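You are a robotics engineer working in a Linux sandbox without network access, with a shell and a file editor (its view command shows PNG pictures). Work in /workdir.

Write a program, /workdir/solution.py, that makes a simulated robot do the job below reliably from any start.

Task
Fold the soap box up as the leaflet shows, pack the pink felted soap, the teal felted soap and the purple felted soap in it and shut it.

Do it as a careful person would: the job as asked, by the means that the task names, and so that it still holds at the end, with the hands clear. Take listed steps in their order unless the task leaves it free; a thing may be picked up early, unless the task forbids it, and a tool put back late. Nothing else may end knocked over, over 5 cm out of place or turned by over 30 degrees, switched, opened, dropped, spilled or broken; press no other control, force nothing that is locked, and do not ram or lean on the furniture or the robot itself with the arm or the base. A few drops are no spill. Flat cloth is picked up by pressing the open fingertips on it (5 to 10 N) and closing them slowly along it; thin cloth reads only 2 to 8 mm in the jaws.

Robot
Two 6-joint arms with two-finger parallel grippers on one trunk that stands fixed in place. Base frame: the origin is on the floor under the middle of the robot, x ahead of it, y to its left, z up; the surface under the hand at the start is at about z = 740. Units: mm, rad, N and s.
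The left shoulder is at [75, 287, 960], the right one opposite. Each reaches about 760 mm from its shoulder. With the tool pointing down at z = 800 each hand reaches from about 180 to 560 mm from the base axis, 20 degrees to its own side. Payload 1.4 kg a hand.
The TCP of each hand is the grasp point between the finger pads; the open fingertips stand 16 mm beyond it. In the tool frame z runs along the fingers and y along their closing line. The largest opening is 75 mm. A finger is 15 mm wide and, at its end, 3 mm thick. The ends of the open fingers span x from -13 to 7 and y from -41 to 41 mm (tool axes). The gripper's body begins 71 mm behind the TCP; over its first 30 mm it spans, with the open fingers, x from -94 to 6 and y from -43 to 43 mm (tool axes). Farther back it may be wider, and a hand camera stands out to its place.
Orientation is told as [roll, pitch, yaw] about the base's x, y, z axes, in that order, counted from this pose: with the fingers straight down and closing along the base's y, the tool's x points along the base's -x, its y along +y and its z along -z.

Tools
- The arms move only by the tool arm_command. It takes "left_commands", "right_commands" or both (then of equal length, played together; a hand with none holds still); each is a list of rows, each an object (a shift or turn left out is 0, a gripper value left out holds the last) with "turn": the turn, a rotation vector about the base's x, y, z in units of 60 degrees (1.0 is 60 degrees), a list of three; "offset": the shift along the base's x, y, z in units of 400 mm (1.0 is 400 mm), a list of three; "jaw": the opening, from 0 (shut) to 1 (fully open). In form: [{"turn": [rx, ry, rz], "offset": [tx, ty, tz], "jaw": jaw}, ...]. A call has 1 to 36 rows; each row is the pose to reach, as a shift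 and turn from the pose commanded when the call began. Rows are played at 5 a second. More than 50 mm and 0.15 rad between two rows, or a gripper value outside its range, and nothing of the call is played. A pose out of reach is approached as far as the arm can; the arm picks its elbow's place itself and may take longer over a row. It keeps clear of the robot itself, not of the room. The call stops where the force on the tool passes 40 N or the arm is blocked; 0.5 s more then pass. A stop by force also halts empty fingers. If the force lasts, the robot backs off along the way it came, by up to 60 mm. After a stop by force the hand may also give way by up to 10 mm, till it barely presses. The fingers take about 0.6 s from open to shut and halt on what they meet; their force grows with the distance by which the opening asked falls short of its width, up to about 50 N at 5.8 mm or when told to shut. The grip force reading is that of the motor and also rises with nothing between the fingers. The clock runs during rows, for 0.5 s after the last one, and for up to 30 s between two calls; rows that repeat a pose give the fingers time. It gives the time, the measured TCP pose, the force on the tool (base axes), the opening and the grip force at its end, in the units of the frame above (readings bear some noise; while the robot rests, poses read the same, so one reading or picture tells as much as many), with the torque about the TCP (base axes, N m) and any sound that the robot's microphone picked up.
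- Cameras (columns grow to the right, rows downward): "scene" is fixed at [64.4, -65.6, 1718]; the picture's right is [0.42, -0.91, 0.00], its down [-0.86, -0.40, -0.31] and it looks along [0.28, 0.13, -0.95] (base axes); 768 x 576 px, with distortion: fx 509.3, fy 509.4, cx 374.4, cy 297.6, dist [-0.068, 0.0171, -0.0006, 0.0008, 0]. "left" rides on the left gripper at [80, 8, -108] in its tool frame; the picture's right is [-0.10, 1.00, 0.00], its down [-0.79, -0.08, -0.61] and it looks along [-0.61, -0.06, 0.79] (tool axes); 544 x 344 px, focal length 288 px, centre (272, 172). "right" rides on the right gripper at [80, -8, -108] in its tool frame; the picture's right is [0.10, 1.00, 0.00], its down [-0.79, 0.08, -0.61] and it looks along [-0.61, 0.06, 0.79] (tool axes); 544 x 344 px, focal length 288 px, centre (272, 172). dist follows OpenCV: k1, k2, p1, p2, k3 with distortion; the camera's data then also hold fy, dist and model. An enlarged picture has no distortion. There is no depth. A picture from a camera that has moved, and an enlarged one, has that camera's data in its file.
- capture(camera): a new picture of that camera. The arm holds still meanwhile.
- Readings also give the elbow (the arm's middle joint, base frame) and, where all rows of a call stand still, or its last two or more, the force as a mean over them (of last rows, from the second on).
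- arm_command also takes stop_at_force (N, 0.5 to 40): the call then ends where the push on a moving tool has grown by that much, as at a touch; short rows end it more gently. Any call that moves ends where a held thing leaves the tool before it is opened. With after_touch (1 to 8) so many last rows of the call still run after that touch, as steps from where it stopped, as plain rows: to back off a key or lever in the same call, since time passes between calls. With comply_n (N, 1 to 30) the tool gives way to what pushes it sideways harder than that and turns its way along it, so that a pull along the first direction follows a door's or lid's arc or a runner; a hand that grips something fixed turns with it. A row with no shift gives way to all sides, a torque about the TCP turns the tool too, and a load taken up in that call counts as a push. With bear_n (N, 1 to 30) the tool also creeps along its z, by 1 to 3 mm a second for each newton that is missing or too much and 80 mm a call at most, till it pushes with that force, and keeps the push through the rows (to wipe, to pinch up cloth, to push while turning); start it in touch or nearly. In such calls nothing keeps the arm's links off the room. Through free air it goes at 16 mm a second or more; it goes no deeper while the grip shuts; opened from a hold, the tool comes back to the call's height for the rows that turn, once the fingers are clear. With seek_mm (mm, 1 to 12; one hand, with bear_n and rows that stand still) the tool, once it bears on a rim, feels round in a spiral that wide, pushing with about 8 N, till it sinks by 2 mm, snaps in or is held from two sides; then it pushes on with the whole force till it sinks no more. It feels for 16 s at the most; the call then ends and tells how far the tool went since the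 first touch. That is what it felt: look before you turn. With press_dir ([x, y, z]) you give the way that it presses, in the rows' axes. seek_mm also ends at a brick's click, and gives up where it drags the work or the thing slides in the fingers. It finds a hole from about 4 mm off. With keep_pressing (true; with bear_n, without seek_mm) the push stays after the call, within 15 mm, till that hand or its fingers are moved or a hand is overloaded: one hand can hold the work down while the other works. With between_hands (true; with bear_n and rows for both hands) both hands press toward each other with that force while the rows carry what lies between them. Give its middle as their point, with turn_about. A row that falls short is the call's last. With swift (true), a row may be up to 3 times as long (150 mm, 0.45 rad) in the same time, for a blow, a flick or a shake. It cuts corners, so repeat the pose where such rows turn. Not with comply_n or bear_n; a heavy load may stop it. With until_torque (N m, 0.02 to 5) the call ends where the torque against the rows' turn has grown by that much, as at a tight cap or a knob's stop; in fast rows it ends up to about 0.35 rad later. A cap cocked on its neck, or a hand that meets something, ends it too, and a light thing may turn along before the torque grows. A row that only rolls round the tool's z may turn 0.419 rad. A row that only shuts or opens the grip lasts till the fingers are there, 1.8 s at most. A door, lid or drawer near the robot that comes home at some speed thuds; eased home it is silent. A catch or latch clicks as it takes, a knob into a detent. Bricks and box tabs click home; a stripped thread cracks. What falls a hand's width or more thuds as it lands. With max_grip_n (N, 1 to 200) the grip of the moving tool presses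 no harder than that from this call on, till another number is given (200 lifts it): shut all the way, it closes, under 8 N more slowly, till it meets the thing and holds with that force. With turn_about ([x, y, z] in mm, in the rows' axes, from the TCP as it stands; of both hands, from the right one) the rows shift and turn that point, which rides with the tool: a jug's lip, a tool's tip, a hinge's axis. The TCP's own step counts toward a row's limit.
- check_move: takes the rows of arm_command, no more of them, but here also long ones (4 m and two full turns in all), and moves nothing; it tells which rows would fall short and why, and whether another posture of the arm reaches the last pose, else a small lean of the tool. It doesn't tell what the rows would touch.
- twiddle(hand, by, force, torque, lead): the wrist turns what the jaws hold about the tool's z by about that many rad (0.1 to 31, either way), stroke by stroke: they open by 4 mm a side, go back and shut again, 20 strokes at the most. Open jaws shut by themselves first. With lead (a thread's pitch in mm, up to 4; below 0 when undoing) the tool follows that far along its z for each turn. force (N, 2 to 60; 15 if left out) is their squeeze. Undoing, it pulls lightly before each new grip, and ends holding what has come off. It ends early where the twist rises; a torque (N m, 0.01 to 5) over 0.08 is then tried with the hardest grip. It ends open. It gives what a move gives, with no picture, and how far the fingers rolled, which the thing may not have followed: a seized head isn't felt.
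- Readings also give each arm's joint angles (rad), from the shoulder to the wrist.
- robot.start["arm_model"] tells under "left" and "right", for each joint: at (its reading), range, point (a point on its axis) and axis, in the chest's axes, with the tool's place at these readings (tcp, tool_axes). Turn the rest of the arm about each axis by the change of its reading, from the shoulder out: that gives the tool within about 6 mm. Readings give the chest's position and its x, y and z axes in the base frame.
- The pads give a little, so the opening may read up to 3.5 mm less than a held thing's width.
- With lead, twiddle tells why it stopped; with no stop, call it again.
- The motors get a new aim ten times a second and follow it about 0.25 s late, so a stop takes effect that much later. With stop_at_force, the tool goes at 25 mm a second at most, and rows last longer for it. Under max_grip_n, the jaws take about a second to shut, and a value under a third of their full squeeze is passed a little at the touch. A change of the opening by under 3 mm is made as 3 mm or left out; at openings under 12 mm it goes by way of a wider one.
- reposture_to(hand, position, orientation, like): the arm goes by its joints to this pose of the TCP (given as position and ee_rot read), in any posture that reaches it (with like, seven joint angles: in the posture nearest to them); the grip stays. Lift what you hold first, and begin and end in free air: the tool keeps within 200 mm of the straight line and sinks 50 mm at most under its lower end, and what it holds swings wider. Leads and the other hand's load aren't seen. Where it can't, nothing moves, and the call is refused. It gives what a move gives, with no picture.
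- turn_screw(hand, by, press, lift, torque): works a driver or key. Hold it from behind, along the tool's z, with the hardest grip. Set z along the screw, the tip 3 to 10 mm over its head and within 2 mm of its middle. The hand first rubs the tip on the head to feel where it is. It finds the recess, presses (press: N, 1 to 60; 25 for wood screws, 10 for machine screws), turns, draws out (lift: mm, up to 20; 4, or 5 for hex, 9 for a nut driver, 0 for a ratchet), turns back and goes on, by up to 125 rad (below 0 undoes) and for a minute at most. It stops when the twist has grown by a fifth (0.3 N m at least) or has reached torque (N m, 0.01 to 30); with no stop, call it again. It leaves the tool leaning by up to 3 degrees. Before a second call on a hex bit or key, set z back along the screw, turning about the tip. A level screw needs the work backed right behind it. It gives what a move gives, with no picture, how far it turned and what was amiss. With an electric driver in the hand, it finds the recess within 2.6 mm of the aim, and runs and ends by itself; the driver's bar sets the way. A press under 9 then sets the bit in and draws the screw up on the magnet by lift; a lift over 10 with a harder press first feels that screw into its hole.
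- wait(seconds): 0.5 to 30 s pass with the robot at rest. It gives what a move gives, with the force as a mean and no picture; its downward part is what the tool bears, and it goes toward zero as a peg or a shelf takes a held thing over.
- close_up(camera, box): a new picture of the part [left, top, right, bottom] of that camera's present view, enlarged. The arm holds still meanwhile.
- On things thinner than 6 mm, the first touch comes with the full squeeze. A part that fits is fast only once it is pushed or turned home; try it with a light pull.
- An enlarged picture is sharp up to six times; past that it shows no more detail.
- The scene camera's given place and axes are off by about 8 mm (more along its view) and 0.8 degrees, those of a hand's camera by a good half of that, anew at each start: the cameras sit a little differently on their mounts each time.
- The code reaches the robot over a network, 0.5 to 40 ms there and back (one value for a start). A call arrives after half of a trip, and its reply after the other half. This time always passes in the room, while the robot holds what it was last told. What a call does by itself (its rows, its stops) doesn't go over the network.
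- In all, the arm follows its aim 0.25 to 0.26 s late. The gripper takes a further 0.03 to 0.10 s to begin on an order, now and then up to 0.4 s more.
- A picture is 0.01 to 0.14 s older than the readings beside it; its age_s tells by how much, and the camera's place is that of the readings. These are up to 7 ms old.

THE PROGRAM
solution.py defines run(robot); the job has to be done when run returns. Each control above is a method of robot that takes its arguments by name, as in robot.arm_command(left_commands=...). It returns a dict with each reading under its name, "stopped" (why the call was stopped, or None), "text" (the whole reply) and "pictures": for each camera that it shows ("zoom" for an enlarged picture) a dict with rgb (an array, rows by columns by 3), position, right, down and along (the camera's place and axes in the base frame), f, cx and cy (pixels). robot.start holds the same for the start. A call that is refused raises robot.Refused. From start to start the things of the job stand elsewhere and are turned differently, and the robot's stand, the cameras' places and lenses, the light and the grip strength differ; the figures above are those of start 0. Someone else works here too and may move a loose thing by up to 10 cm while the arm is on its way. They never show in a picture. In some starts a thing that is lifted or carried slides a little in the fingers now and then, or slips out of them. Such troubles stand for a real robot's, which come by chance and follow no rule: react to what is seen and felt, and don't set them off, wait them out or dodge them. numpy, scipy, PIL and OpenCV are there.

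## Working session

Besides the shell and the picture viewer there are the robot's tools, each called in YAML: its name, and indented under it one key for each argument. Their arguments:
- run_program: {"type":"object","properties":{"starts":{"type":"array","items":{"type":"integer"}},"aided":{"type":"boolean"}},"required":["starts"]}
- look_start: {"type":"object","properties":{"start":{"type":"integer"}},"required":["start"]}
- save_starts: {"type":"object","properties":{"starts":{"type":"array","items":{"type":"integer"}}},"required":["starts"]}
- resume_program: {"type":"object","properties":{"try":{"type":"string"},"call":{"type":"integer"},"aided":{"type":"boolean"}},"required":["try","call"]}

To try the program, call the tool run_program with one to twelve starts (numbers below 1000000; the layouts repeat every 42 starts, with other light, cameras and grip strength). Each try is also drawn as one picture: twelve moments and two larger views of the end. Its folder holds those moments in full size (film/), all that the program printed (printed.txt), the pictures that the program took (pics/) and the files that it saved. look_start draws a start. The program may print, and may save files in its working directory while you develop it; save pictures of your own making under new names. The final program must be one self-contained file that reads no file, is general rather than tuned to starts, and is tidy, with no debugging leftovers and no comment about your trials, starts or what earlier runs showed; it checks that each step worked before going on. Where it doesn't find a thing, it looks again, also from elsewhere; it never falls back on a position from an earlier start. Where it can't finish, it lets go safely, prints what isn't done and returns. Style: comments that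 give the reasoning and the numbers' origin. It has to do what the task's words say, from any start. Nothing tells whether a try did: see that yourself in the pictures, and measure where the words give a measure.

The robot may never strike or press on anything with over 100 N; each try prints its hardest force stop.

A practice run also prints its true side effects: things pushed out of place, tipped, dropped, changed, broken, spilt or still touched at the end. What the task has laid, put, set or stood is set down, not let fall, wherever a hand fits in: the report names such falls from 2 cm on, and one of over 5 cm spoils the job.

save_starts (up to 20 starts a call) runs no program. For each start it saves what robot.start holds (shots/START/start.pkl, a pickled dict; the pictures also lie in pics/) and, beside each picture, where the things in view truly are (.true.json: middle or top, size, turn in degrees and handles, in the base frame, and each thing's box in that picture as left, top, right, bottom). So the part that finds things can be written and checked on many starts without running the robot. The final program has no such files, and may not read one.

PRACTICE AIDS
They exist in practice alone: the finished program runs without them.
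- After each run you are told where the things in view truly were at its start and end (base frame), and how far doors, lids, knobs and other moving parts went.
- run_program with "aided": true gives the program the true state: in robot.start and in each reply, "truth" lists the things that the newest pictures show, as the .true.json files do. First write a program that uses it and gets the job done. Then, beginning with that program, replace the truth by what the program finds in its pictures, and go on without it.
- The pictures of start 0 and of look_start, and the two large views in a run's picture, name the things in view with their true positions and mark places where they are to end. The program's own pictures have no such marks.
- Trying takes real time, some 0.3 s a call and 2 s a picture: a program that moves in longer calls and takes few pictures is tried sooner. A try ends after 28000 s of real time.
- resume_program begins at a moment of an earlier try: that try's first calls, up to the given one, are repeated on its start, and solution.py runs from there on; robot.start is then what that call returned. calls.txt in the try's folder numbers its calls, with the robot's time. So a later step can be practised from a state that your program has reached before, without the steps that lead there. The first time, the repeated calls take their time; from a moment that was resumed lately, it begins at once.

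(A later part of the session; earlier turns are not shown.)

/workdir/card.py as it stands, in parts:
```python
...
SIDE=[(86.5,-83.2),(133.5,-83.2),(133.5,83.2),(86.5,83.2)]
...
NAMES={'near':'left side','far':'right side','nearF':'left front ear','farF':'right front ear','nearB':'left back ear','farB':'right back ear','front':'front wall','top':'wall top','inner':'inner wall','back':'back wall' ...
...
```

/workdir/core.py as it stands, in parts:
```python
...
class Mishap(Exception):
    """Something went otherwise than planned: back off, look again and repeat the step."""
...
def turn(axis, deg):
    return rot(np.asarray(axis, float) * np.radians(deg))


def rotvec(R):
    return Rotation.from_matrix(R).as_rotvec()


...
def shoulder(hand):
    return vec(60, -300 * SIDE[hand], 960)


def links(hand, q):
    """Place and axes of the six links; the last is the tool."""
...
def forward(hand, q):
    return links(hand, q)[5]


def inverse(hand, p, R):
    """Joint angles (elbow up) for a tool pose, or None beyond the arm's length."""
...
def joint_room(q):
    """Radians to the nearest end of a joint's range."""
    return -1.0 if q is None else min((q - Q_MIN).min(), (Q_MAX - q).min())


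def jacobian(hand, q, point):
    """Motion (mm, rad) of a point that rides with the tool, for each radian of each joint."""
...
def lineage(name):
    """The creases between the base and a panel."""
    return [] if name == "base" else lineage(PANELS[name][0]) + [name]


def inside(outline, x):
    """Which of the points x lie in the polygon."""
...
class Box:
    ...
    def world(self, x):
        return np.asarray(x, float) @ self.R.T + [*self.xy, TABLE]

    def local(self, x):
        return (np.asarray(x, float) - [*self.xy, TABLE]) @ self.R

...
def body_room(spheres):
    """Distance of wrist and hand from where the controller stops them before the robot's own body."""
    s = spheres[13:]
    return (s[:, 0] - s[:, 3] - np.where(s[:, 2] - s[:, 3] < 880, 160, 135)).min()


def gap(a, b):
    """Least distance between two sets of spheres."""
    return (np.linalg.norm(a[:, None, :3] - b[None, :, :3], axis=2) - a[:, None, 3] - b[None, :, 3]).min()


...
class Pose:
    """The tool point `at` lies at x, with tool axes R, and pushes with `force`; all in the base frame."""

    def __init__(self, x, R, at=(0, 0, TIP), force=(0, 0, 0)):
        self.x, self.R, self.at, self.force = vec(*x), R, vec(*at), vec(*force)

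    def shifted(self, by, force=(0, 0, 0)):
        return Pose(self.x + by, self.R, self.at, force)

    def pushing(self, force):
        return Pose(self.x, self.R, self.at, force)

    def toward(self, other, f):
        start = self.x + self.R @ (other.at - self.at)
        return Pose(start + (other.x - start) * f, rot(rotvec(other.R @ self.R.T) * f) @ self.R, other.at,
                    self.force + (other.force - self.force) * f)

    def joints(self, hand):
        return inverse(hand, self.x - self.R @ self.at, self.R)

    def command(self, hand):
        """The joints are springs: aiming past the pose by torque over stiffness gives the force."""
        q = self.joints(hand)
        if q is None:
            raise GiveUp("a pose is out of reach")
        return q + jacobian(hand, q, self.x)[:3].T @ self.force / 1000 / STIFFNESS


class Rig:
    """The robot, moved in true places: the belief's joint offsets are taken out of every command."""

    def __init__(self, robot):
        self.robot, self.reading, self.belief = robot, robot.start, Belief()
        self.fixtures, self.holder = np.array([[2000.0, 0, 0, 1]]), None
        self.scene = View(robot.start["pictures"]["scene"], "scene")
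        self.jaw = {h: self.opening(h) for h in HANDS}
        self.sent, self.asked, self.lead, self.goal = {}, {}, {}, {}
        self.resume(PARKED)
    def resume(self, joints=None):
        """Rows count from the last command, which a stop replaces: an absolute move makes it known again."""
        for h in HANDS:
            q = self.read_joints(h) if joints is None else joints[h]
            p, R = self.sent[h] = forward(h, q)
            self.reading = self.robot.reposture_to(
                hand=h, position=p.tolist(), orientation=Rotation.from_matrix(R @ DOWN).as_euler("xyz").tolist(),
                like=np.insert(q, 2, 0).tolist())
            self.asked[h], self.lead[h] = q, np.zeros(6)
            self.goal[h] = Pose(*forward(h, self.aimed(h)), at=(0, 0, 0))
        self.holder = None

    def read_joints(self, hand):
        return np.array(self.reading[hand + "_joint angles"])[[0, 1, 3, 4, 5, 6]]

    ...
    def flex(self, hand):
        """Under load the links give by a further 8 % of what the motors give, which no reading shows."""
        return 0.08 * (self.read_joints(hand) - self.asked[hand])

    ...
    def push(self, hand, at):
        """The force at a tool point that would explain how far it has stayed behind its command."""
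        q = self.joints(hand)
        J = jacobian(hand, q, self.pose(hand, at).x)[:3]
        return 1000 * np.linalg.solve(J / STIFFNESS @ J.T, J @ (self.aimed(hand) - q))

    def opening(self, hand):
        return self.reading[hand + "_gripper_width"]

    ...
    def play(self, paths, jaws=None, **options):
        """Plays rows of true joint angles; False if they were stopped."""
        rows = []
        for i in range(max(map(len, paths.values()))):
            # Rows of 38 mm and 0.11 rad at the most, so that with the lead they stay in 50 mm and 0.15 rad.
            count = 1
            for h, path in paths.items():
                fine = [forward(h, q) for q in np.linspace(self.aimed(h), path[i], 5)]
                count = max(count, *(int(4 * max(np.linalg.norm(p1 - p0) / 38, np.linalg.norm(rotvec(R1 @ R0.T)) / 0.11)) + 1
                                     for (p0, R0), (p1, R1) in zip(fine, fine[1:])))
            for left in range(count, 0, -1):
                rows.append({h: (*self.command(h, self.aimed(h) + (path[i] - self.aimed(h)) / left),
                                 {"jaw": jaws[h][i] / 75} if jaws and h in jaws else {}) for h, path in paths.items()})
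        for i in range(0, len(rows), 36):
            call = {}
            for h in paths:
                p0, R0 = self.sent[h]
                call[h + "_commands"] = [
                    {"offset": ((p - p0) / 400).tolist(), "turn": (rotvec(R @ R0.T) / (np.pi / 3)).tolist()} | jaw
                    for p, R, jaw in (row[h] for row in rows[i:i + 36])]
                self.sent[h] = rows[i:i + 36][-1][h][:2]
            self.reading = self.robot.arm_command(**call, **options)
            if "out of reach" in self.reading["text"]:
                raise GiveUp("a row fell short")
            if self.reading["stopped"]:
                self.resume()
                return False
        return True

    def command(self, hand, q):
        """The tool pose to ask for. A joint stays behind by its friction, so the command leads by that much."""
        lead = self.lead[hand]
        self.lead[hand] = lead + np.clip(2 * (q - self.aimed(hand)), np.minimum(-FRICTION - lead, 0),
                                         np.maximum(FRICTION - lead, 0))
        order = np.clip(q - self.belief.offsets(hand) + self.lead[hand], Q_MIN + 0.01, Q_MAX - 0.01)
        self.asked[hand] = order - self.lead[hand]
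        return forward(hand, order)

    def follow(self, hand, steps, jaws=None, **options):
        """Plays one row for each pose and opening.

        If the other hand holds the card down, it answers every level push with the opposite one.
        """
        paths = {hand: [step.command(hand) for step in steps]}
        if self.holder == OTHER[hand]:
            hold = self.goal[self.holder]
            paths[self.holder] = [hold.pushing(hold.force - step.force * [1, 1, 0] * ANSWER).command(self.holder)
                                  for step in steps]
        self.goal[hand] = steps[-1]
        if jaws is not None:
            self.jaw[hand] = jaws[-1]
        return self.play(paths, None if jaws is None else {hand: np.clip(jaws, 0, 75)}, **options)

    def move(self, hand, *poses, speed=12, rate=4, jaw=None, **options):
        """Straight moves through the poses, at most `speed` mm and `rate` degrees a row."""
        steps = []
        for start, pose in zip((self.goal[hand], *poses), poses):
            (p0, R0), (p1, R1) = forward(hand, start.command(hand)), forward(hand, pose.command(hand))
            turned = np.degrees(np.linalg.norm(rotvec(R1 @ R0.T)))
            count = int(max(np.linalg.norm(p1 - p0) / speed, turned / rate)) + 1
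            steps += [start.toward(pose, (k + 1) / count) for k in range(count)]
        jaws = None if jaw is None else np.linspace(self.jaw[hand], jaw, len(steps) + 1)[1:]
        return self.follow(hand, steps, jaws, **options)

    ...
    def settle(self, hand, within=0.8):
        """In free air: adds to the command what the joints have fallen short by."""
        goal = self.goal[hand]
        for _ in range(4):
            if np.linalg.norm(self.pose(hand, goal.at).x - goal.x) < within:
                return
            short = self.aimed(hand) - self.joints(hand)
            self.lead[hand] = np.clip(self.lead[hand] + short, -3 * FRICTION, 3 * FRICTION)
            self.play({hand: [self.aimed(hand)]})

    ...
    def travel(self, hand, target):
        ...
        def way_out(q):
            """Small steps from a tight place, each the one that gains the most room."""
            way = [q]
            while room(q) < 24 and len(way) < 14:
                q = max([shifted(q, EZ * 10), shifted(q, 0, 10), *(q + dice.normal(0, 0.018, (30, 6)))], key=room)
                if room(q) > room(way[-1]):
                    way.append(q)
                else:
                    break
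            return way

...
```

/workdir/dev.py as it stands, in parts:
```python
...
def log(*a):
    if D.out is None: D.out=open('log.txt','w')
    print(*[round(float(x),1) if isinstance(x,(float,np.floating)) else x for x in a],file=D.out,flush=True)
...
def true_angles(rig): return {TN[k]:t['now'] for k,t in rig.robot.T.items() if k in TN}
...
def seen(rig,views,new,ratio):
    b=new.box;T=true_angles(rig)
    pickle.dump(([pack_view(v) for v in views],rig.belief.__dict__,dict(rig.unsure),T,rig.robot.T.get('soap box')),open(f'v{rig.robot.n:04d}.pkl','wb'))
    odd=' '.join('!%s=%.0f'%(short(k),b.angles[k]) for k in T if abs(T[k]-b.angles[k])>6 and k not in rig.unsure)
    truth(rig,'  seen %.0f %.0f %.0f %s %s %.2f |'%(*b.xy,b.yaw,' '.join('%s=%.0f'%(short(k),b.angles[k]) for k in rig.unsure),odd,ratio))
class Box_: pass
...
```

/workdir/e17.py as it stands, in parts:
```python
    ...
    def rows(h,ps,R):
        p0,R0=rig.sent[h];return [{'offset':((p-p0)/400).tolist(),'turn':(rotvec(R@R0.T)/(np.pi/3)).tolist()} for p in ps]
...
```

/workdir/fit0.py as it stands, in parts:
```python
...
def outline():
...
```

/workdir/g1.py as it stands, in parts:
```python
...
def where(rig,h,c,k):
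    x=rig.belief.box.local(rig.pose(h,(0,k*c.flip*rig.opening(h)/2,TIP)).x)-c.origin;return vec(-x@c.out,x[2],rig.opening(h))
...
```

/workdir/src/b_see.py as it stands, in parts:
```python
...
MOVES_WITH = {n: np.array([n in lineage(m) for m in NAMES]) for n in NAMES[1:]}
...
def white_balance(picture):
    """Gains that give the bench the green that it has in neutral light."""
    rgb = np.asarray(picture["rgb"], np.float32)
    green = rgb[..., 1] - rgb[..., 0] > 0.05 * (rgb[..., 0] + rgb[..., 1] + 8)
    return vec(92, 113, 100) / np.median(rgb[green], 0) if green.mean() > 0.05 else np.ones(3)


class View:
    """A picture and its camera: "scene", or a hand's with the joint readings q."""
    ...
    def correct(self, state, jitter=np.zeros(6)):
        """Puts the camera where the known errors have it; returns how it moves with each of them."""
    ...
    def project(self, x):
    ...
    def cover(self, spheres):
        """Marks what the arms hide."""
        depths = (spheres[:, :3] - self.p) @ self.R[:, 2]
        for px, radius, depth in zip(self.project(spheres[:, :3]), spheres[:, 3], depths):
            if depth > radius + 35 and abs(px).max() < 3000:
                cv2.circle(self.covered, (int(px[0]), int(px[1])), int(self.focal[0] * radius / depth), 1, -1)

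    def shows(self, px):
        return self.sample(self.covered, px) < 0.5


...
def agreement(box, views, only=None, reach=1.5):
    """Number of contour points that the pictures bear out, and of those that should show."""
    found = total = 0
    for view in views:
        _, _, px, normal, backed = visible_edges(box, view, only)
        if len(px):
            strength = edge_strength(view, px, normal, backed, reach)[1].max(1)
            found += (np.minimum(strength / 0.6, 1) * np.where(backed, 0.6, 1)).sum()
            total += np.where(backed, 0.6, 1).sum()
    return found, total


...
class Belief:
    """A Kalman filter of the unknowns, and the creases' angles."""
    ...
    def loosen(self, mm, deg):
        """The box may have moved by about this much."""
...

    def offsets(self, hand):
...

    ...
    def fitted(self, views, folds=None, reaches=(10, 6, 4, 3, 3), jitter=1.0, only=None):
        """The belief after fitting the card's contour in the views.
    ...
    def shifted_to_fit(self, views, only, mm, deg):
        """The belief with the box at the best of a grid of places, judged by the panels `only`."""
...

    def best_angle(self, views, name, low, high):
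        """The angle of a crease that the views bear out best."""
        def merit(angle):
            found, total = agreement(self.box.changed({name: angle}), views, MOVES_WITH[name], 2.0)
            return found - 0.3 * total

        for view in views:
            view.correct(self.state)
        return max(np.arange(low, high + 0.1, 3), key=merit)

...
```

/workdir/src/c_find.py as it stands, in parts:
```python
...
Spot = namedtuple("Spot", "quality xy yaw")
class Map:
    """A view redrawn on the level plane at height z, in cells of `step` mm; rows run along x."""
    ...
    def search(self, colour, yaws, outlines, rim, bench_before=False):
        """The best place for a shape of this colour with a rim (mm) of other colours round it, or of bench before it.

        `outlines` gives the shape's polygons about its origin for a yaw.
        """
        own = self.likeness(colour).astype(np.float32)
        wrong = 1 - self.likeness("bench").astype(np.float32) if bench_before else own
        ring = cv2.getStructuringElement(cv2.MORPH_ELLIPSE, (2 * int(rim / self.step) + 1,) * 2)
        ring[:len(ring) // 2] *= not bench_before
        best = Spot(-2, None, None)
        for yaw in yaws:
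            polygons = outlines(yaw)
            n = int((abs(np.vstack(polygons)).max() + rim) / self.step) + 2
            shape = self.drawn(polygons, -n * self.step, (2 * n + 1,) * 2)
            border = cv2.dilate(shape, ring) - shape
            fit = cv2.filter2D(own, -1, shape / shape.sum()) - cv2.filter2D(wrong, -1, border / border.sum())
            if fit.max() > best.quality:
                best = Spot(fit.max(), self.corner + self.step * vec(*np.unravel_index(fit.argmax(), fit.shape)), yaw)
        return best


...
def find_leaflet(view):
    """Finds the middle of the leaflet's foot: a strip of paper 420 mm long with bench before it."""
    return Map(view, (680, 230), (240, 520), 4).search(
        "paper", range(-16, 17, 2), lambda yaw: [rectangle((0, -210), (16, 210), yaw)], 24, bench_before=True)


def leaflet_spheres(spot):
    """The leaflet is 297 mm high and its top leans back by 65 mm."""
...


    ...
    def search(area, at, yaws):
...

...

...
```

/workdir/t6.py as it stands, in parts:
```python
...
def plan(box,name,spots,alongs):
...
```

```bash
cd /workdir && python3 - <<'E'
p='src/c_find.py';s=open(p).read()
s=s.replace("Map(view, (680, 230), (240, 520), 4)","Map(view, (680, 140), (240, 500), 4)")
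s=s.replace('''            fit = cv2.filter2D(own, -1, shape / shape.sum()) - cv2.filter2D(wrong, -1, border / border.sum())
''','''            fit = (cv2.filter2D(own, -1, shape / shape.sum(), borderType=cv2.BORDER_CONSTANT)
                   - cv2.filter2D(wrong, -1, border / border.sum()))
''')
open(p,'w').write(s)
p='src/b_see.py';s=open(p).read()
a=s.index("    def best_angle(");
s=s[:a]+'''    def best_angle(self, views, names, low, high):
        """The angle that the views bear out best for a crease, or for a chain of creases that open alike."""
        def merit(angle):
            found, total = agreement(self.box.changed(dict.fromkeys(names, angle)), views, MOVES_WITH[names[0]], 2.0)
            return found - 0.3 * total

        for view in views:
            view.correct(self.state)
        return dict.fromkeys(names, max(np.arange(low, high + 0.1, 3), key=merit))

    def followed(self, views, ranges, mm=20, deg=5):
        """The belief after the box has moved a little and the creases in `ranges` (low, high) have changed."""
        changed = [name for chain in ranges for name in chain.split("+")]
        still = ~np.any([MOVES_WITH[name] for name in changed] + [np.zeros(len(NAMES), bool)], 0)
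        new = self.shifted_to_fit(views, still, mm, deg)
        new.loosen(mm / 3, deg / 3)
        if ranges:
            rough = new.fitted(views, reaches=(6, 4, 3), only=still)
            for chain, (low, high) in ranges.items():
                rough.angles |= rough.best_angle(views, chain.split("+"), low, high)
            new.state[:3], new.angles = rough.state[:3], rough.angles
        return new.fitted(views, dict.fromkeys(changed, 4), reaches=(6, 4, 3, 3))
'''
open(p,'w').write(s)
p='dev.py';s=open(p).read()
s=s.replace("    b=new.box;T=true_angles(rig)\n","    b=new.box;T=true_angles(rig);U=[n for c in rig.unsure for n in c.split('+')]\n").replace("k not in rig.unsure","k not in U").replace("for k in rig.unsure)","for k in U)")
open(p,'w').write(s)
E
cat > src/d_move.py <<'E'


# ---------------------------------------------------------------- moving

# N m per radian by which a joint falls short of its command, and the degrees that friction eats.
STIFFNESS = vec(76, 76, 76, 9, 9, 9)
FRICTION = np.radians([0.25, 0.6, 0.5, 0.3, 0.25, 0.25])
TIP = 16.0
OTHER = dict(zip(HANDS, HANDS[::-1]))


def beads(a, b, radius, count):
    return [[*(vec(*a) + (vec(*b) - a) * f), radius] for f in np.linspace(0, 1, count)]


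@functools.cache
def link_spheres(hand, opening):
    y = opening / 2
    tool = beads([-20, 0, -115], [80, -8 * SIDE[hand], -108], 10, 6)
    tool += [[90, -8 * SIDE[hand], -120, 22], [-80, 0, -110, 20]]
    for x in (-12, -44, -78):
        tool += beads([x, -28, -82], [x, 28, -82], 21, 3) + beads([x, -y - 10, -62], [x, y + 10, -62], 19, 2)
    for k in (-1, 1):
        tool += [[-3, k * (y + 1), 8, 8], [-5, k * (y + 3), -10, 11], [-8, k * (y + 6), -32, 15],
                 [-32, k * (y + 6), -35, 16]]
    return [np.array(shape) for shape in (
        beads([0, 0, 0], [0, 0, 264], 42, 6),
        beads([0, 0, 0], [50, 0, 60], 48, 2) + beads([60, 0, 60], [215, 0, 60], 36, 5),
        beads([0, 0, 0], [35, 0, 0], 44, 2) + beads([62, 0, -40], [80, 0, -76], 42, 2),
        beads([0, 0, 0], [0, 0, -60], 38, 3), tool)]


def arm_spheres(hand, q, opening=75):
    """Spheres (x, y, z, radius) that fill an arm; from the 14th on the hand, the last eight its fingers."""
    shapes = link_spheres(hand, round(opening))
    spheres = np.vstack(shapes)
    spheres[:, :3] = np.vstack([s[:, :3] @ R.T + p for s, (p, R) in zip(shapes, links(hand, q)[1:])])
    return spheres


def body_room(spheres):
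    """Distance of wrist and hand from where the controller stops them before the robot's own body."""
    s = spheres[13:]
    return (s[:, 0] - s[:, 3] - np.where(s[:, 2] - s[:, 3] < 880, 160, 135)).min()


def gap(a, b):
    """Least distance between two sets of spheres."""
    return (cdist(a[:, :3], b[:, :3]) - a[:, 3:] - b[:, 3]).min(initial=1000)


def panel_grid(name):
    corners = np.array(PANELS[name][3], float)
    axes = [np.linspace(lo + 0.5, hi - 0.5, int((hi - lo) / 14) + 2) for lo, hi in zip(corners.min(0), corners.max(0))]
    grid = np.array(list(itertools.product(*axes)))
    grid = np.vstack([grid[inside(corners, grid)], corners])
    return np.c_[grid, np.full(len(grid), CARD / 2)]


PANEL_GRIDS = {name: panel_grid(name) for name in NAMES}


def card_points(box, names=NAMES):
    placed = box.placed()
    return np.vstack([PANEL_GRIDS[n] @ placed[n][0].T + placed[n][1] for n in names])


def card_spheres(box, without=None):
    """The raised parts of the card as small spheres, without a panel and what hangs on it."""
    x = card_points(box, [name for name in NAMES if without not in lineage(name)])
    x = x[x[:, 2] > TABLE + 6]
    return np.c_[x, np.full(len(x), 2.0)]


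class Pose:
    """The tool point `at` lies at x, with tool axes R, and pushes with `force`; all in the base frame."""

    def __init__(self, x, R, at=(0, 0, TIP), force=(0, 0, 0)):
        self.x, self.R, self.at, self.force = vec(*x), R, vec(*at), vec(*force)

    def shifted(self, by, force=(0, 0, 0)):
        return Pose(self.x + by, self.R, self.at, force)

    def withdrawn(self, back, up=0):
        return self.shifted(EZ * up - self.R[:, 2] * back)

    def pushing(self, force=(0, 0, 0)):
        return Pose(self.x, self.R, self.at, force)

    def toward(self, other, f):
        start = self.x + self.R @ (other.at - self.at)
        return Pose(start + (other.x - start) * f, rot(rotvec(other.R @ self.R.T) * f) @ self.R, other.at,
                    self.force + (other.force - self.force) * f)

    def joints(self, hand):
        return inverse(hand, self.x - self.R @ self.at, self.R)

    def command(self, hand):
        """The joints are springs: aiming past the pose by torque over stiffness gives the force."""
        q = self.joints(hand)
        if q is None:
            raise Mishap("a pose is out of reach")
        return q + jacobian(hand, q, self.x)[:3].T @ self.force / 1000 / STIFFNESS if self.force.any() else q


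class Rig:
    """The robot, moved in true places: the belief's joint offsets are taken out of every command."""

    def __init__(self, robot):
        self.robot, self.reading, self.belief = robot, robot.start, Belief()
        self.sent, self.asked, self.lead, self.goal = {}, {}, {}, {}
        self.holding, self.unsure, self.gains, self.heard, self.fresh = {}, {}, {}, "", None
        self.jaw = {h: self.opening(h) for h in HANDS}
        # Until the leaflet is found, it is taken to stand as near as it can without touching the blank.
        self.fixtures = leaflet_spheres(Spot(0, (550, 200), 0))
        self.resume()
        self.scene = self.view("scene", robot.start["pictures"]["scene"])
        self.parks = {h: self.parking(h) for h in HANDS}

    @property
    def box(self):
        return self.belief.box

    def parking(self, hand):
        """Joint angles with the arm swung aside, as little as leaves the bench in the scene camera's sight."""
        bench = self.scene.project(vec(*itertools.product(range(220, 700, 30), range(-380, 560, 30), [TABLE])))

        def aside(swing):
            R = turn(EZ, -swing * SIDE[hand])
            return inverse(hand, shoulder(hand) + R @ [230, 0, 40], R @ DOWN)

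        def cost(swing):
            self.scene.cover(arm_spheres(hand, aside(swing)))
            return (~self.scene.shows(bench)).sum() + swing / 5

        return aside(min((52, 80, 105, 130), key=cost))

    def resume(self):
        """Rows count from the last command, which a stop replaces: an absolute move makes it known again."""
        for h in HANDS:
            q = self.read_joints(h)
            p, R = self.sent[h] = forward(h, q)
            self.reading = self.robot.reposture_to(
                hand=h, position=p.tolist(), orientation=Rotation.from_matrix(R @ DOWN).as_euler("xyz").tolist(),
                like=np.insert(q, 2, 0).tolist())
            self.asked[h], self.lead[h] = q, np.zeros(6)
            self.goal[h] = Pose(*forward(h, self.aimed(h)), at=(0, 0, 0))

    def read_joints(self, hand):
        return np.array(self.reading[hand + "_joint angles"])[[0, 1, 3, 4, 5, 6]]

    def aimed(self, hand):
        return self.asked[hand] + self.belief.offsets(hand)

    def flex(self, hand):
        """Under load the links give by a further 8 % of what the motors give, which no reading shows."""
        return 0.08 * (self.read_joints(hand) - self.asked[hand])

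    def joints(self, hand):
        return self.read_joints(hand) + self.belief.offsets(hand) + self.flex(hand)

    def pose(self, hand, at=(0, 0, TIP)):
        p, R = forward(hand, self.joints(hand))
        return Pose(p + R @ at, R, at)

    def push(self, hand, at):
        """The force at a tool point that would explain how far it has stayed behind its command."""
        q = self.joints(hand)
        J = jacobian(hand, q, self.pose(hand, at).x)[:3]
        return 1000 * np.linalg.solve(J / STIFFNESS @ J.T, J @ (self.aimed(hand) - q))

    def opening(self, hand):
        return self.reading[hand + "_gripper_width"]

    def spheres(self, hand):
        return arm_spheres(hand, self.joints(hand), self.opening(hand))

    def view(self, camera, picture):
        if camera not in self.gains:
            self.gains[camera] = white_balance(picture)
        arm = (self.read_joints(camera), self.flex(camera)) if camera in HANDS else ()
        view = View(picture, camera, self.gains[camera], *arm)
        view.correct(self.belief.state)
        view.cover(np.vstack([self.spheres(h) for h in HANDS]))
        return view

    def look(self, camera):
        return self.view(camera, self.robot.capture(camera=camera)["pictures"][camera])

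    def overview(self):
        """The scene camera's picture, enlarged round the card."""
        self.scene.correct(self.belief.state)
        px = self.scene.project(card_points(self.box))
        part = np.clip([px.min(0) - 18, px.max(0) + 18], 0, self.scene.tan.shape[::-1]).astype(int)
        return self.view("scene", self.robot.close_up(camera="scene", box=part.ravel().tolist())["pictures"]["zoom"])

    def observe(self, *hands, mm=20, deg=5):
        """Finds the box again, and the creases that are `unsure`, with the scene camera and these hands'."""
        views = [self.overview(), *map(self.look, hands)]
        belief = self.belief.followed(views, self.unsure, mm, deg)
        found, total = agreement(belief.box, views)
        seen(self, views, belief, found / (total + 1))  #D
        if found < 0.5 * total + 10:
            raise Mishap("the box is not as expected")
        self.belief, self.unsure = belief, {}

    def play(self, paths, jaws=None, again=3, **options):
        """Plays rows of true joint angles for one or both hands, and of openings."""
        jaws, rows, last, self.fresh = jaws or {}, [], {h: self.aimed(h) for h in paths}, None
        for i, ends in enumerate(zip(*paths.values())):
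            ends, count = dict(zip(paths, ends)), 1
            # Rows of 38 mm and 0.11 rad at the most, so that with the lead they stay in 50 mm and 0.15 rad.
            for h in paths:
                fine = [forward(h, q) for q in np.linspace(last[h], ends[h], 5)]
                for (p0, R0), (p1, R1) in zip(fine, fine[1:]):
                    size = max(np.linalg.norm(p1 - p0) / 38, np.linalg.norm(rotvec(R1 @ R0.T)) / 0.11)
                    count = max(count, int(4 * size) + 1)
            rows += [({h: last[h] + (ends[h] - last[h]) * (k + 1) / count for h in paths}, {h: jaws[h][i] for h in jaws})
                     for k in range(count)]
            last = ends
        for first in range(0, len(rows), 36):
            call = {}
            for h in paths:
                p0, R0 = self.sent[h]
                call[h + "_commands"] = []
                for joints, jaw in rows[first:first + 36]:
                    p, R = self.sent[h] = self.command(h, joints[h])
                    row = {"offset": ((p - p0) / 400).tolist(), "turn": (rotvec(R @ R0.T) / (np.pi / 3)).tolist()}
                    call[h + "_commands"].append(row | ({"jaw": float(np.clip(jaw[h] / 75, 0, 1))} if h in jaw else {}))
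            trouble = self.send(**call, **options)
            if trouble:
                # A panel that turns between the fingers counts as a thing that has left them: go on from there.
                slip = re.search(r"row (\d+).*left the tool", trouble)
                if not (slip and again):
                    raise Mishap("a move was cut short")
                rest = rows[min(first + int(slip.group(1)), len(rows)) - 1:]
                return self.play({h: [r[0][h] for r in rest] for h in paths},
                                 {h: [r[1][h] for r in rest] for h in jaws}, again - 1, **options)

    def send(self, **call):
        """Makes a call; returns its text if it was cut short."""
        self.reading = self.robot.arm_command(**call)
        text = self.reading["text"]
        self.heard += "".join(re.findall("heard:.*", text))
        if self.reading["stopped"] or "out of reach" in text:
            self.resume()
            return text

    def command(self, hand, q):
        """The tool pose to ask for. A joint stays behind by its friction, so the command leads by that much."""
        lead = self.lead[hand]
        self.lead[hand] = lead + np.clip(2 * (q - self.aimed(hand)), np.minimum(-FRICTION - lead, 0),
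                                         np.maximum(FRICTION - lead, 0))
        order = np.clip(q - self.belief.offsets(hand) + self.lead[hand], Q_MIN + 0.01, Q_MAX - 0.01)
        self.asked[hand] = order - self.lead[hand]
        return forward(hand, order)

    def follow(self, hand, steps, jaws=None):
        """Plays one row for each pose and opening.

        If the other hand holds the card down, it answers most of every level push with the opposite one.
        """
        paths, hold = {hand: [step.command(hand) for step in steps]}, self.holding.get(OTHER[hand])
        if hold:
            paths[OTHER[hand]] = [hold.pushing(hold.force - step.force * [0.7, 0.7, 0]).command(OTHER[hand])
                                  for step in steps]
        if jaws is not None:
            self.jaw[hand] = jaws[-1]
        self.play(paths, None if jaws is None else {hand: jaws})
        self.goal[hand] = steps[-1]

    def move(self, hand, *poses, speed=12, rate=4, jaw=None):
        """Straight moves through the poses, at most `speed` mm and `rate` degrees a row."""
        steps = []
        for start, pose in zip((self.goal[hand], *poses), poses):
            (p0, R0), (p1, R1) = forward(hand, start.command(hand)), forward(hand, pose.command(hand))
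            turned = np.degrees(np.linalg.norm(rotvec(R1 @ R0.T)))
            count = int(max(np.linalg.norm(p1 - p0) / speed, turned / rate)) + 1
            steps += [start.toward(pose, (k + 1) / count) for k in range(count)]
        self.follow(hand, steps, None if jaw is None else np.linspace(self.jaw[hand], jaw, len(steps) + 1)[1:])

    def grip(self, hand, opening, force=200, rows=3):
        """Works the fingers alone and returns their opening."""
        self.jaw[hand] = opening = float(np.clip(opening, 0, 75))
        self.send(**{hand + "_commands": [{"jaw": opening / 75}] * rows}, max_grip_n=force)
        return self.opening(hand)

    def wait(self, seconds):
        self.reading = self.robot.wait(seconds=seconds)

    def settle(self, hand, within=0.8):
        """In free air: adds to the command what the joints have fallen short by."""
        goal = self.goal[hand]
        for _ in range(4):
            if np.linalg.norm(self.pose(hand, goal.at).x - goal.x) < within:
                return
            short = self.aimed(hand) - self.joints(hand)
            self.lead[hand] = np.clip(self.lead[hand] + short, -3 * FRICTION, 3 * FRICTION)
            self.play({hand: [self.aimed(hand)]})

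    def clearance(self, hand, q, obstacles, opening=75):
        """Distance of an arm from the robot's trunk, the obstacles and a floor as high as the soaps and baskets."""
        s = arm_spheres(hand, q, opening)
        low = s[13:][s[13:, 2] - s[13:, 3] < 900]
        return min((s[:, 2] - s[:, 3]).min() - TABLE - 35, (low[:, 0] - low[:, 3]).min(initial=1000) - 130,
                   gap(s, obstacles))

    def obstacles(self, hand):
        return np.vstack([self.fixtures, card_spheres(self.box), self.spheres(OTHER[hand]) + [0, 0, 0, 12]])

    def park(self, *hands):
        for hand in hands or HANDS:
            if abs(self.aimed(hand) - self.parks[hand]).max() > 0.2:
                self.travel(hand, self.parks[hand])

    def travel(self, hand, target, jaw=None):
        """Goes by the joints to a pose or joint angles, round whatever is in the way; there it sets the opening."""
        end = target.joints(hand) if isinstance(target, Pose) else target
        if joint_room(end) < 0:
            raise Mishap("a pose is out of reach")
        obstacles, dice = self.obstacles(hand), np.random.default_rng(0)

        def room(q):
            return self.clearance(hand, q, obstacles, self.opening(hand)) if joint_room(q) >= 0 else -1000

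        def shifted(q, by, back=0):
            p, R = forward(hand, q)
            return inverse(hand, p + by - R[:, 2] * back, R)

        def way_out(q):
            """Small steps from a tight place, each the one that gains the most room."""
            way = [q]
            while room(q) < 24 and len(way) < 14:
                q = max([shifted(q, EZ * 10), shifted(q, 0, 10), *(q + dice.normal(0, 0.018, (30, 6)))], key=room)
                if room(q) <= room(way[-1]):
                    break
                way.append(q)
            return way

        first, last = way_out(np.clip(self.joints(hand), Q_MIN, Q_MAX)), way_out(end)[::-1]
        a, b = first[-1], last[0]
        need = min(20, room(a) - 4, room(b) - 4)

        def free(a, b):
            return all(room(q) >= need for q in np.linspace(a, b, int(abs(b - a).max() / 0.05) + 2)[1:-1])

        def routes():
            yield []
            for height in (40, 90, 150):
                yield [shifted(a, EZ * height), shifted(b, EZ * height)]
            for k in range(600):
                up = [shifted(q, EZ * dice.uniform(0, 120) + dice.normal(0, 25, 3), dice.uniform(0, 60)) for q in (a, b)]
                middle = (a + b) / 2 + dice.normal(0, 0.35, 6) - [0, 0.3, 0, 0, 0, 0] if k % 8 else self.parks[hand]
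                yield [up[0] if k % 3 else a, middle, up[1] if k % 5 else b]

        for route in routes():
            stops = [a, *route, b]
            if all(joint_room(q) > 0.03 and room(q) >= need for q in route) and all(map(free, stops, stops[1:])):
                break
        else:
            raise Mishap("there is no free way for the " + hand + " arm")
        path, jaws = [*first[1:], *route, *last], None
        if jaw is not None and abs(jaw - self.jaw[hand]) > 1:
            jaws = {hand: [self.jaw[hand]] * len(path) + [jaw] * 3}
            path, self.jaw[hand] = path + [end] * 3, jaw
        self.play({hand: path}, jaws)
        self.goal[hand] = target if isinstance(target, Pose) else Pose(*forward(hand, end), at=(0, 0, 0))
E
python3 - <<'E'
p='/workdir/src/b_see.py';s=open(p).read()
s=s.replace('''        """Marks what the arms hide."""
''','''        """Marks what the arms hide."""
        self.covered[:] = 0
''')
open(p,'w').write(s)
E
cat > src/e_plan.py <<'E'


# ---------------------------------------------------------------- choosing the arms' places

ENOUGH = 12
Plan = namedtuple("Plan", "margin hand site partners")


def ease(hand, poses, obstacles, opening=75, floor=0):
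    """How well an arm can take these poses: the least of its margins, each scaled to millimetres."""
    joints = [pose.joints(hand) for pose in poses]
    if min(map(joint_room, joints)) < 0:
        return -1000, None
    margins, shapes = [], []
    for pose, q in zip(poses, joints):
        loaded, s = pose.command(hand), arm_spheres(hand, q, opening)
        # A straight elbow (its reading under 0.4) has neither reach nor stiffness to spare.
        margins += [200 * (min(joint_room(loaded), joint_room(q), q[2] - 0.4) - 0.03),
                    body_room(arm_spheres(hand, loaded, opening) if pose.force.any() else s),
                    (s[:-8, 2] - s[:-8, 3]).min() - TABLE - floor, gap(s[:-8], obstacles)]
        shapes.append(s)
    return min(margins), shapes


def choose(options, poses, obstacles, opening=75, partners=(), floor=0):
    """The best of the options (cost, hand, site), judged by the `poses` that a site asks for."""
    best, top = Plan(-1000, None, None, ()), -1000
    for cost, hand, site in sorted(options, key=lambda option: option[0]):
        if ENOUGH - cost <= top:
            break
        margin, shapes = ease(hand, poses(site), obstacles, opening, floor)
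        presses = []
        for partner in partners:
            if margin - cost > max(top, -30):
                room, press = partner.beside(shapes)
                margin = min(margin, room)
                presses.append(press)
        if len(presses) == len(partners) and min(margin, ENOUGH) - cost > top:
            best, top = Plan(margin, hand, site, presses), min(margin, ENOUGH) - cost
    return best


def feasible(plan, what):
    log('plan', what, plan.margin, plan.hand, *[{k: round(float(v)) for k, v in vars(s).items() if np.isscalar(v) and not isinstance(v, str)} for s in (plan.site, *plan.partners) if s])  #D
    if plan.margin < -6:
        raise Mishap("the arms have no room for " + what)
    return plan


def lowest_corner(R):
    """A fingertip is 14 mm wide: of a leaning one, only a corner touches."""
    return -7 * np.sign(round(R[2, 0], 1))


class Press:
    """Fingertips that press down on a spot of the box. The hand tilts toward `away`; it closes along `spin`."""

    def __init__(self, spot, tilt, away, spin):
        self.spot, self.tilt, self.away, self.spin = spot, tilt, away, spin

    def pose(self, box, press=0, up=0, pull=0):
        along = -EZ * cos(self.tilt) - vec(cos(self.away), sin(self.away), 0) * sin(self.tilt)
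        R = box.R @ aim(along, vec(cos(self.spin), sin(self.spin), 0))
        return Pose(box.world(self.spot) + EZ * up, R, (lowest_corner(R), 0, TIP), pull - EZ * press)


class Partner:
    """Ways for the other hand to press meanwhile; each is worked out only when it is asked for."""

    def __init__(self, hand, box, fixtures, spots, tilts, aways, press=18, during=slice(None)):
        self.hand, self.box, self.press, self.during = hand, box, press, during
        self.obstacles, self.known = np.vstack([fixtures, card_spheres(box)]), {}
        self.ways = [Press(*way) for way in itertools.product(spots, tilts, aways, range(0, 360, 30))]

    def beside(self, shapes):
        """The margin and the way that suit best beside the working arm."""
        best, worker = (-1000, None), np.vstack(shapes[self.during])
        for way in self.ways:
            if way not in self.known:
                poses = [way.pose(self.box, self.press), way.pose(self.box, 0, 50)]
                margin, own = ease(self.hand, poses, self.obstacles, 0)
                if own and way.spot[2] < WALL:
                    margin = min(margin, gap(own[0][-8:], self.obstacles) + ENOUGH)
                self.known[way] = margin, own
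            margin, own = self.known[way]
            if margin > best[0]:
                best = max(best, (min(margin, gap(own[0], worker) - 10), way), key=lambda pair: pair[0])
                if best[0] >= ENOUGH:
                    break
        return best


def base_holder(hand, box, fixtures):
    """The left hand holds the base at its back, leaning to the left; the right one the other way round."""
    s = -SIDE[hand]
    return Partner(hand, box, fixtures, [(u, 30 * s, 1.5) for u in (0, -35, 35)], (30, 42, 18),
                   (90 * s, 60 * s, 120 * s))


class Hinge:
    """Poses astride a crease whose parent lies on the table, `along` mm from the box's middle.

    Places and forces are told as (inward of the crease, up). The hand's top rolls inward; it may lean
    along the crease, and `flip` tells which finger is the inner one.
    """

    def __init__(self, name, along, flip, lean=0):
        _, point, axis, _ = PANELS[name]
        self.name, self.along, self.flip, self.lean = name, along, flip, lean
        self.axis = vec(*axis, 0)
        self.out = np.cross(EZ, self.axis)
        self.origin = vec(*point, 0) + abs(self.axis) * along

    @functools.cached_property
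    def end(self):
        """The panel that has the free edge, and that edge's distance from the crease in the flat blank."""
        steps = np.arange(0.25, 60, 0.5)
        line = (self.origin + steps[:, None] * self.out)[:, :2]
        return max(((n, steps[inside(PANELS[n][3], line)].max(initial=0) + 0.25) for n in NAMES), key=lambda e: e[1])

    def place(self, x):
        """Inward and up for a point in box coordinates."""
        return vec((self.origin - x) @ self.out, x[2])

    def edge(self, box):
        """How far out the free edge stands, and at what angle."""
        name, width = self.end
        inward, up = self.place(box.point(name, *(self.origin + self.out * width)[:2]))
        return -inward, np.degrees(np.arctan2(up - CARD / 2, -inward))

    def tip(self, box, place, roll, opening=0, finger=-1, force=(0, 0), lean=None):
        """The inner (-1) or the outer (1) fingertip is at this place and pushes with this force."""
        R = box.R @ turn(self.axis, roll) @ turn(self.out, self.lean if lean is None else lean)
        R = R @ aim(-EZ, self.out * self.flip)
        return Pose(box.world(self.origin - self.out * place[0] + EZ * place[1]), R,
                    (lowest_corner(R), finger * self.flip * opening / 2, TIP),
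                    EZ * force[1] - box.R @ self.out * force[0])

    def pose(self, box, inward, up, roll, opening, press=0, share=0, shove=0):
        """The inner fingertip is at this place; the outer one bears this `share` of the press."""
        pose = self.tip(box, (inward, up), roll, opening, -1, (shove, -press))
        aside = EY * self.flip * opening * share
        return Pose(pose.x + pose.R @ aside, pose.R, pose.at + aside, pose.force)

    def above(self, box):
        return self.pose(box, 30, 110, -3, 75)

    def felt(self, rig, hand, finger=-1):
        """Where a fingertip really is."""
        return self.place(rig.box.local(rig.pose(hand, (0, finger * self.flip * rig.opening(hand) / 2, TIP)).x))


def hinges(name, hands, alongs=(0,), leans=(0, 15, -15, 28, -28)):
    return [(abs(lean) / 5 + abs(along - alongs[0]) / 15 + (flip < 0) / 2, hand, Hinge(name, along, flip, lean))
            for hand, along, flip, lean in itertools.product(hands, alongs, (1, -1), leans)]


def heading(angle):
    """Inward and up along a panel that has risen by this angle."""
    return vec(-cos(angle), sin(angle))


class Twist:
    """Poses that pinch an ear of a standing side wall from above, 40 mm from its crease and 14 mm deep."""

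    def __init__(self, name, flip):
        self.side, point, axis, outline = PANELS[name]
        self.name, self.flip, self.up = name, flip, EX * np.sign(outline[0][0])
        line = vec(*point, CARD / 2) + np.cross(EZ, vec(*axis, 0)) * 40 + self.up * np.arange(80, 140, 0.5)[:, None]
        self.origin = line[inside(outline, line[:, :2])][-1] - self.up * 14

    def pose(self, box, angle, lift=0):
        # Past 91 degrees the wall would set the ear's lower edge down on the base.
        R, t = box.changed({self.name: angle, self.side: min(box.angles[self.side], 88)}).placed()[self.name]
        return Pose(R @ (self.origin + self.up * lift) + t, R @ aim(-self.up, EZ * self.flip))

    def above(self, box):
        return self.pose(box, box.angles[self.name], 90)
E
```

```text
(no output)
```

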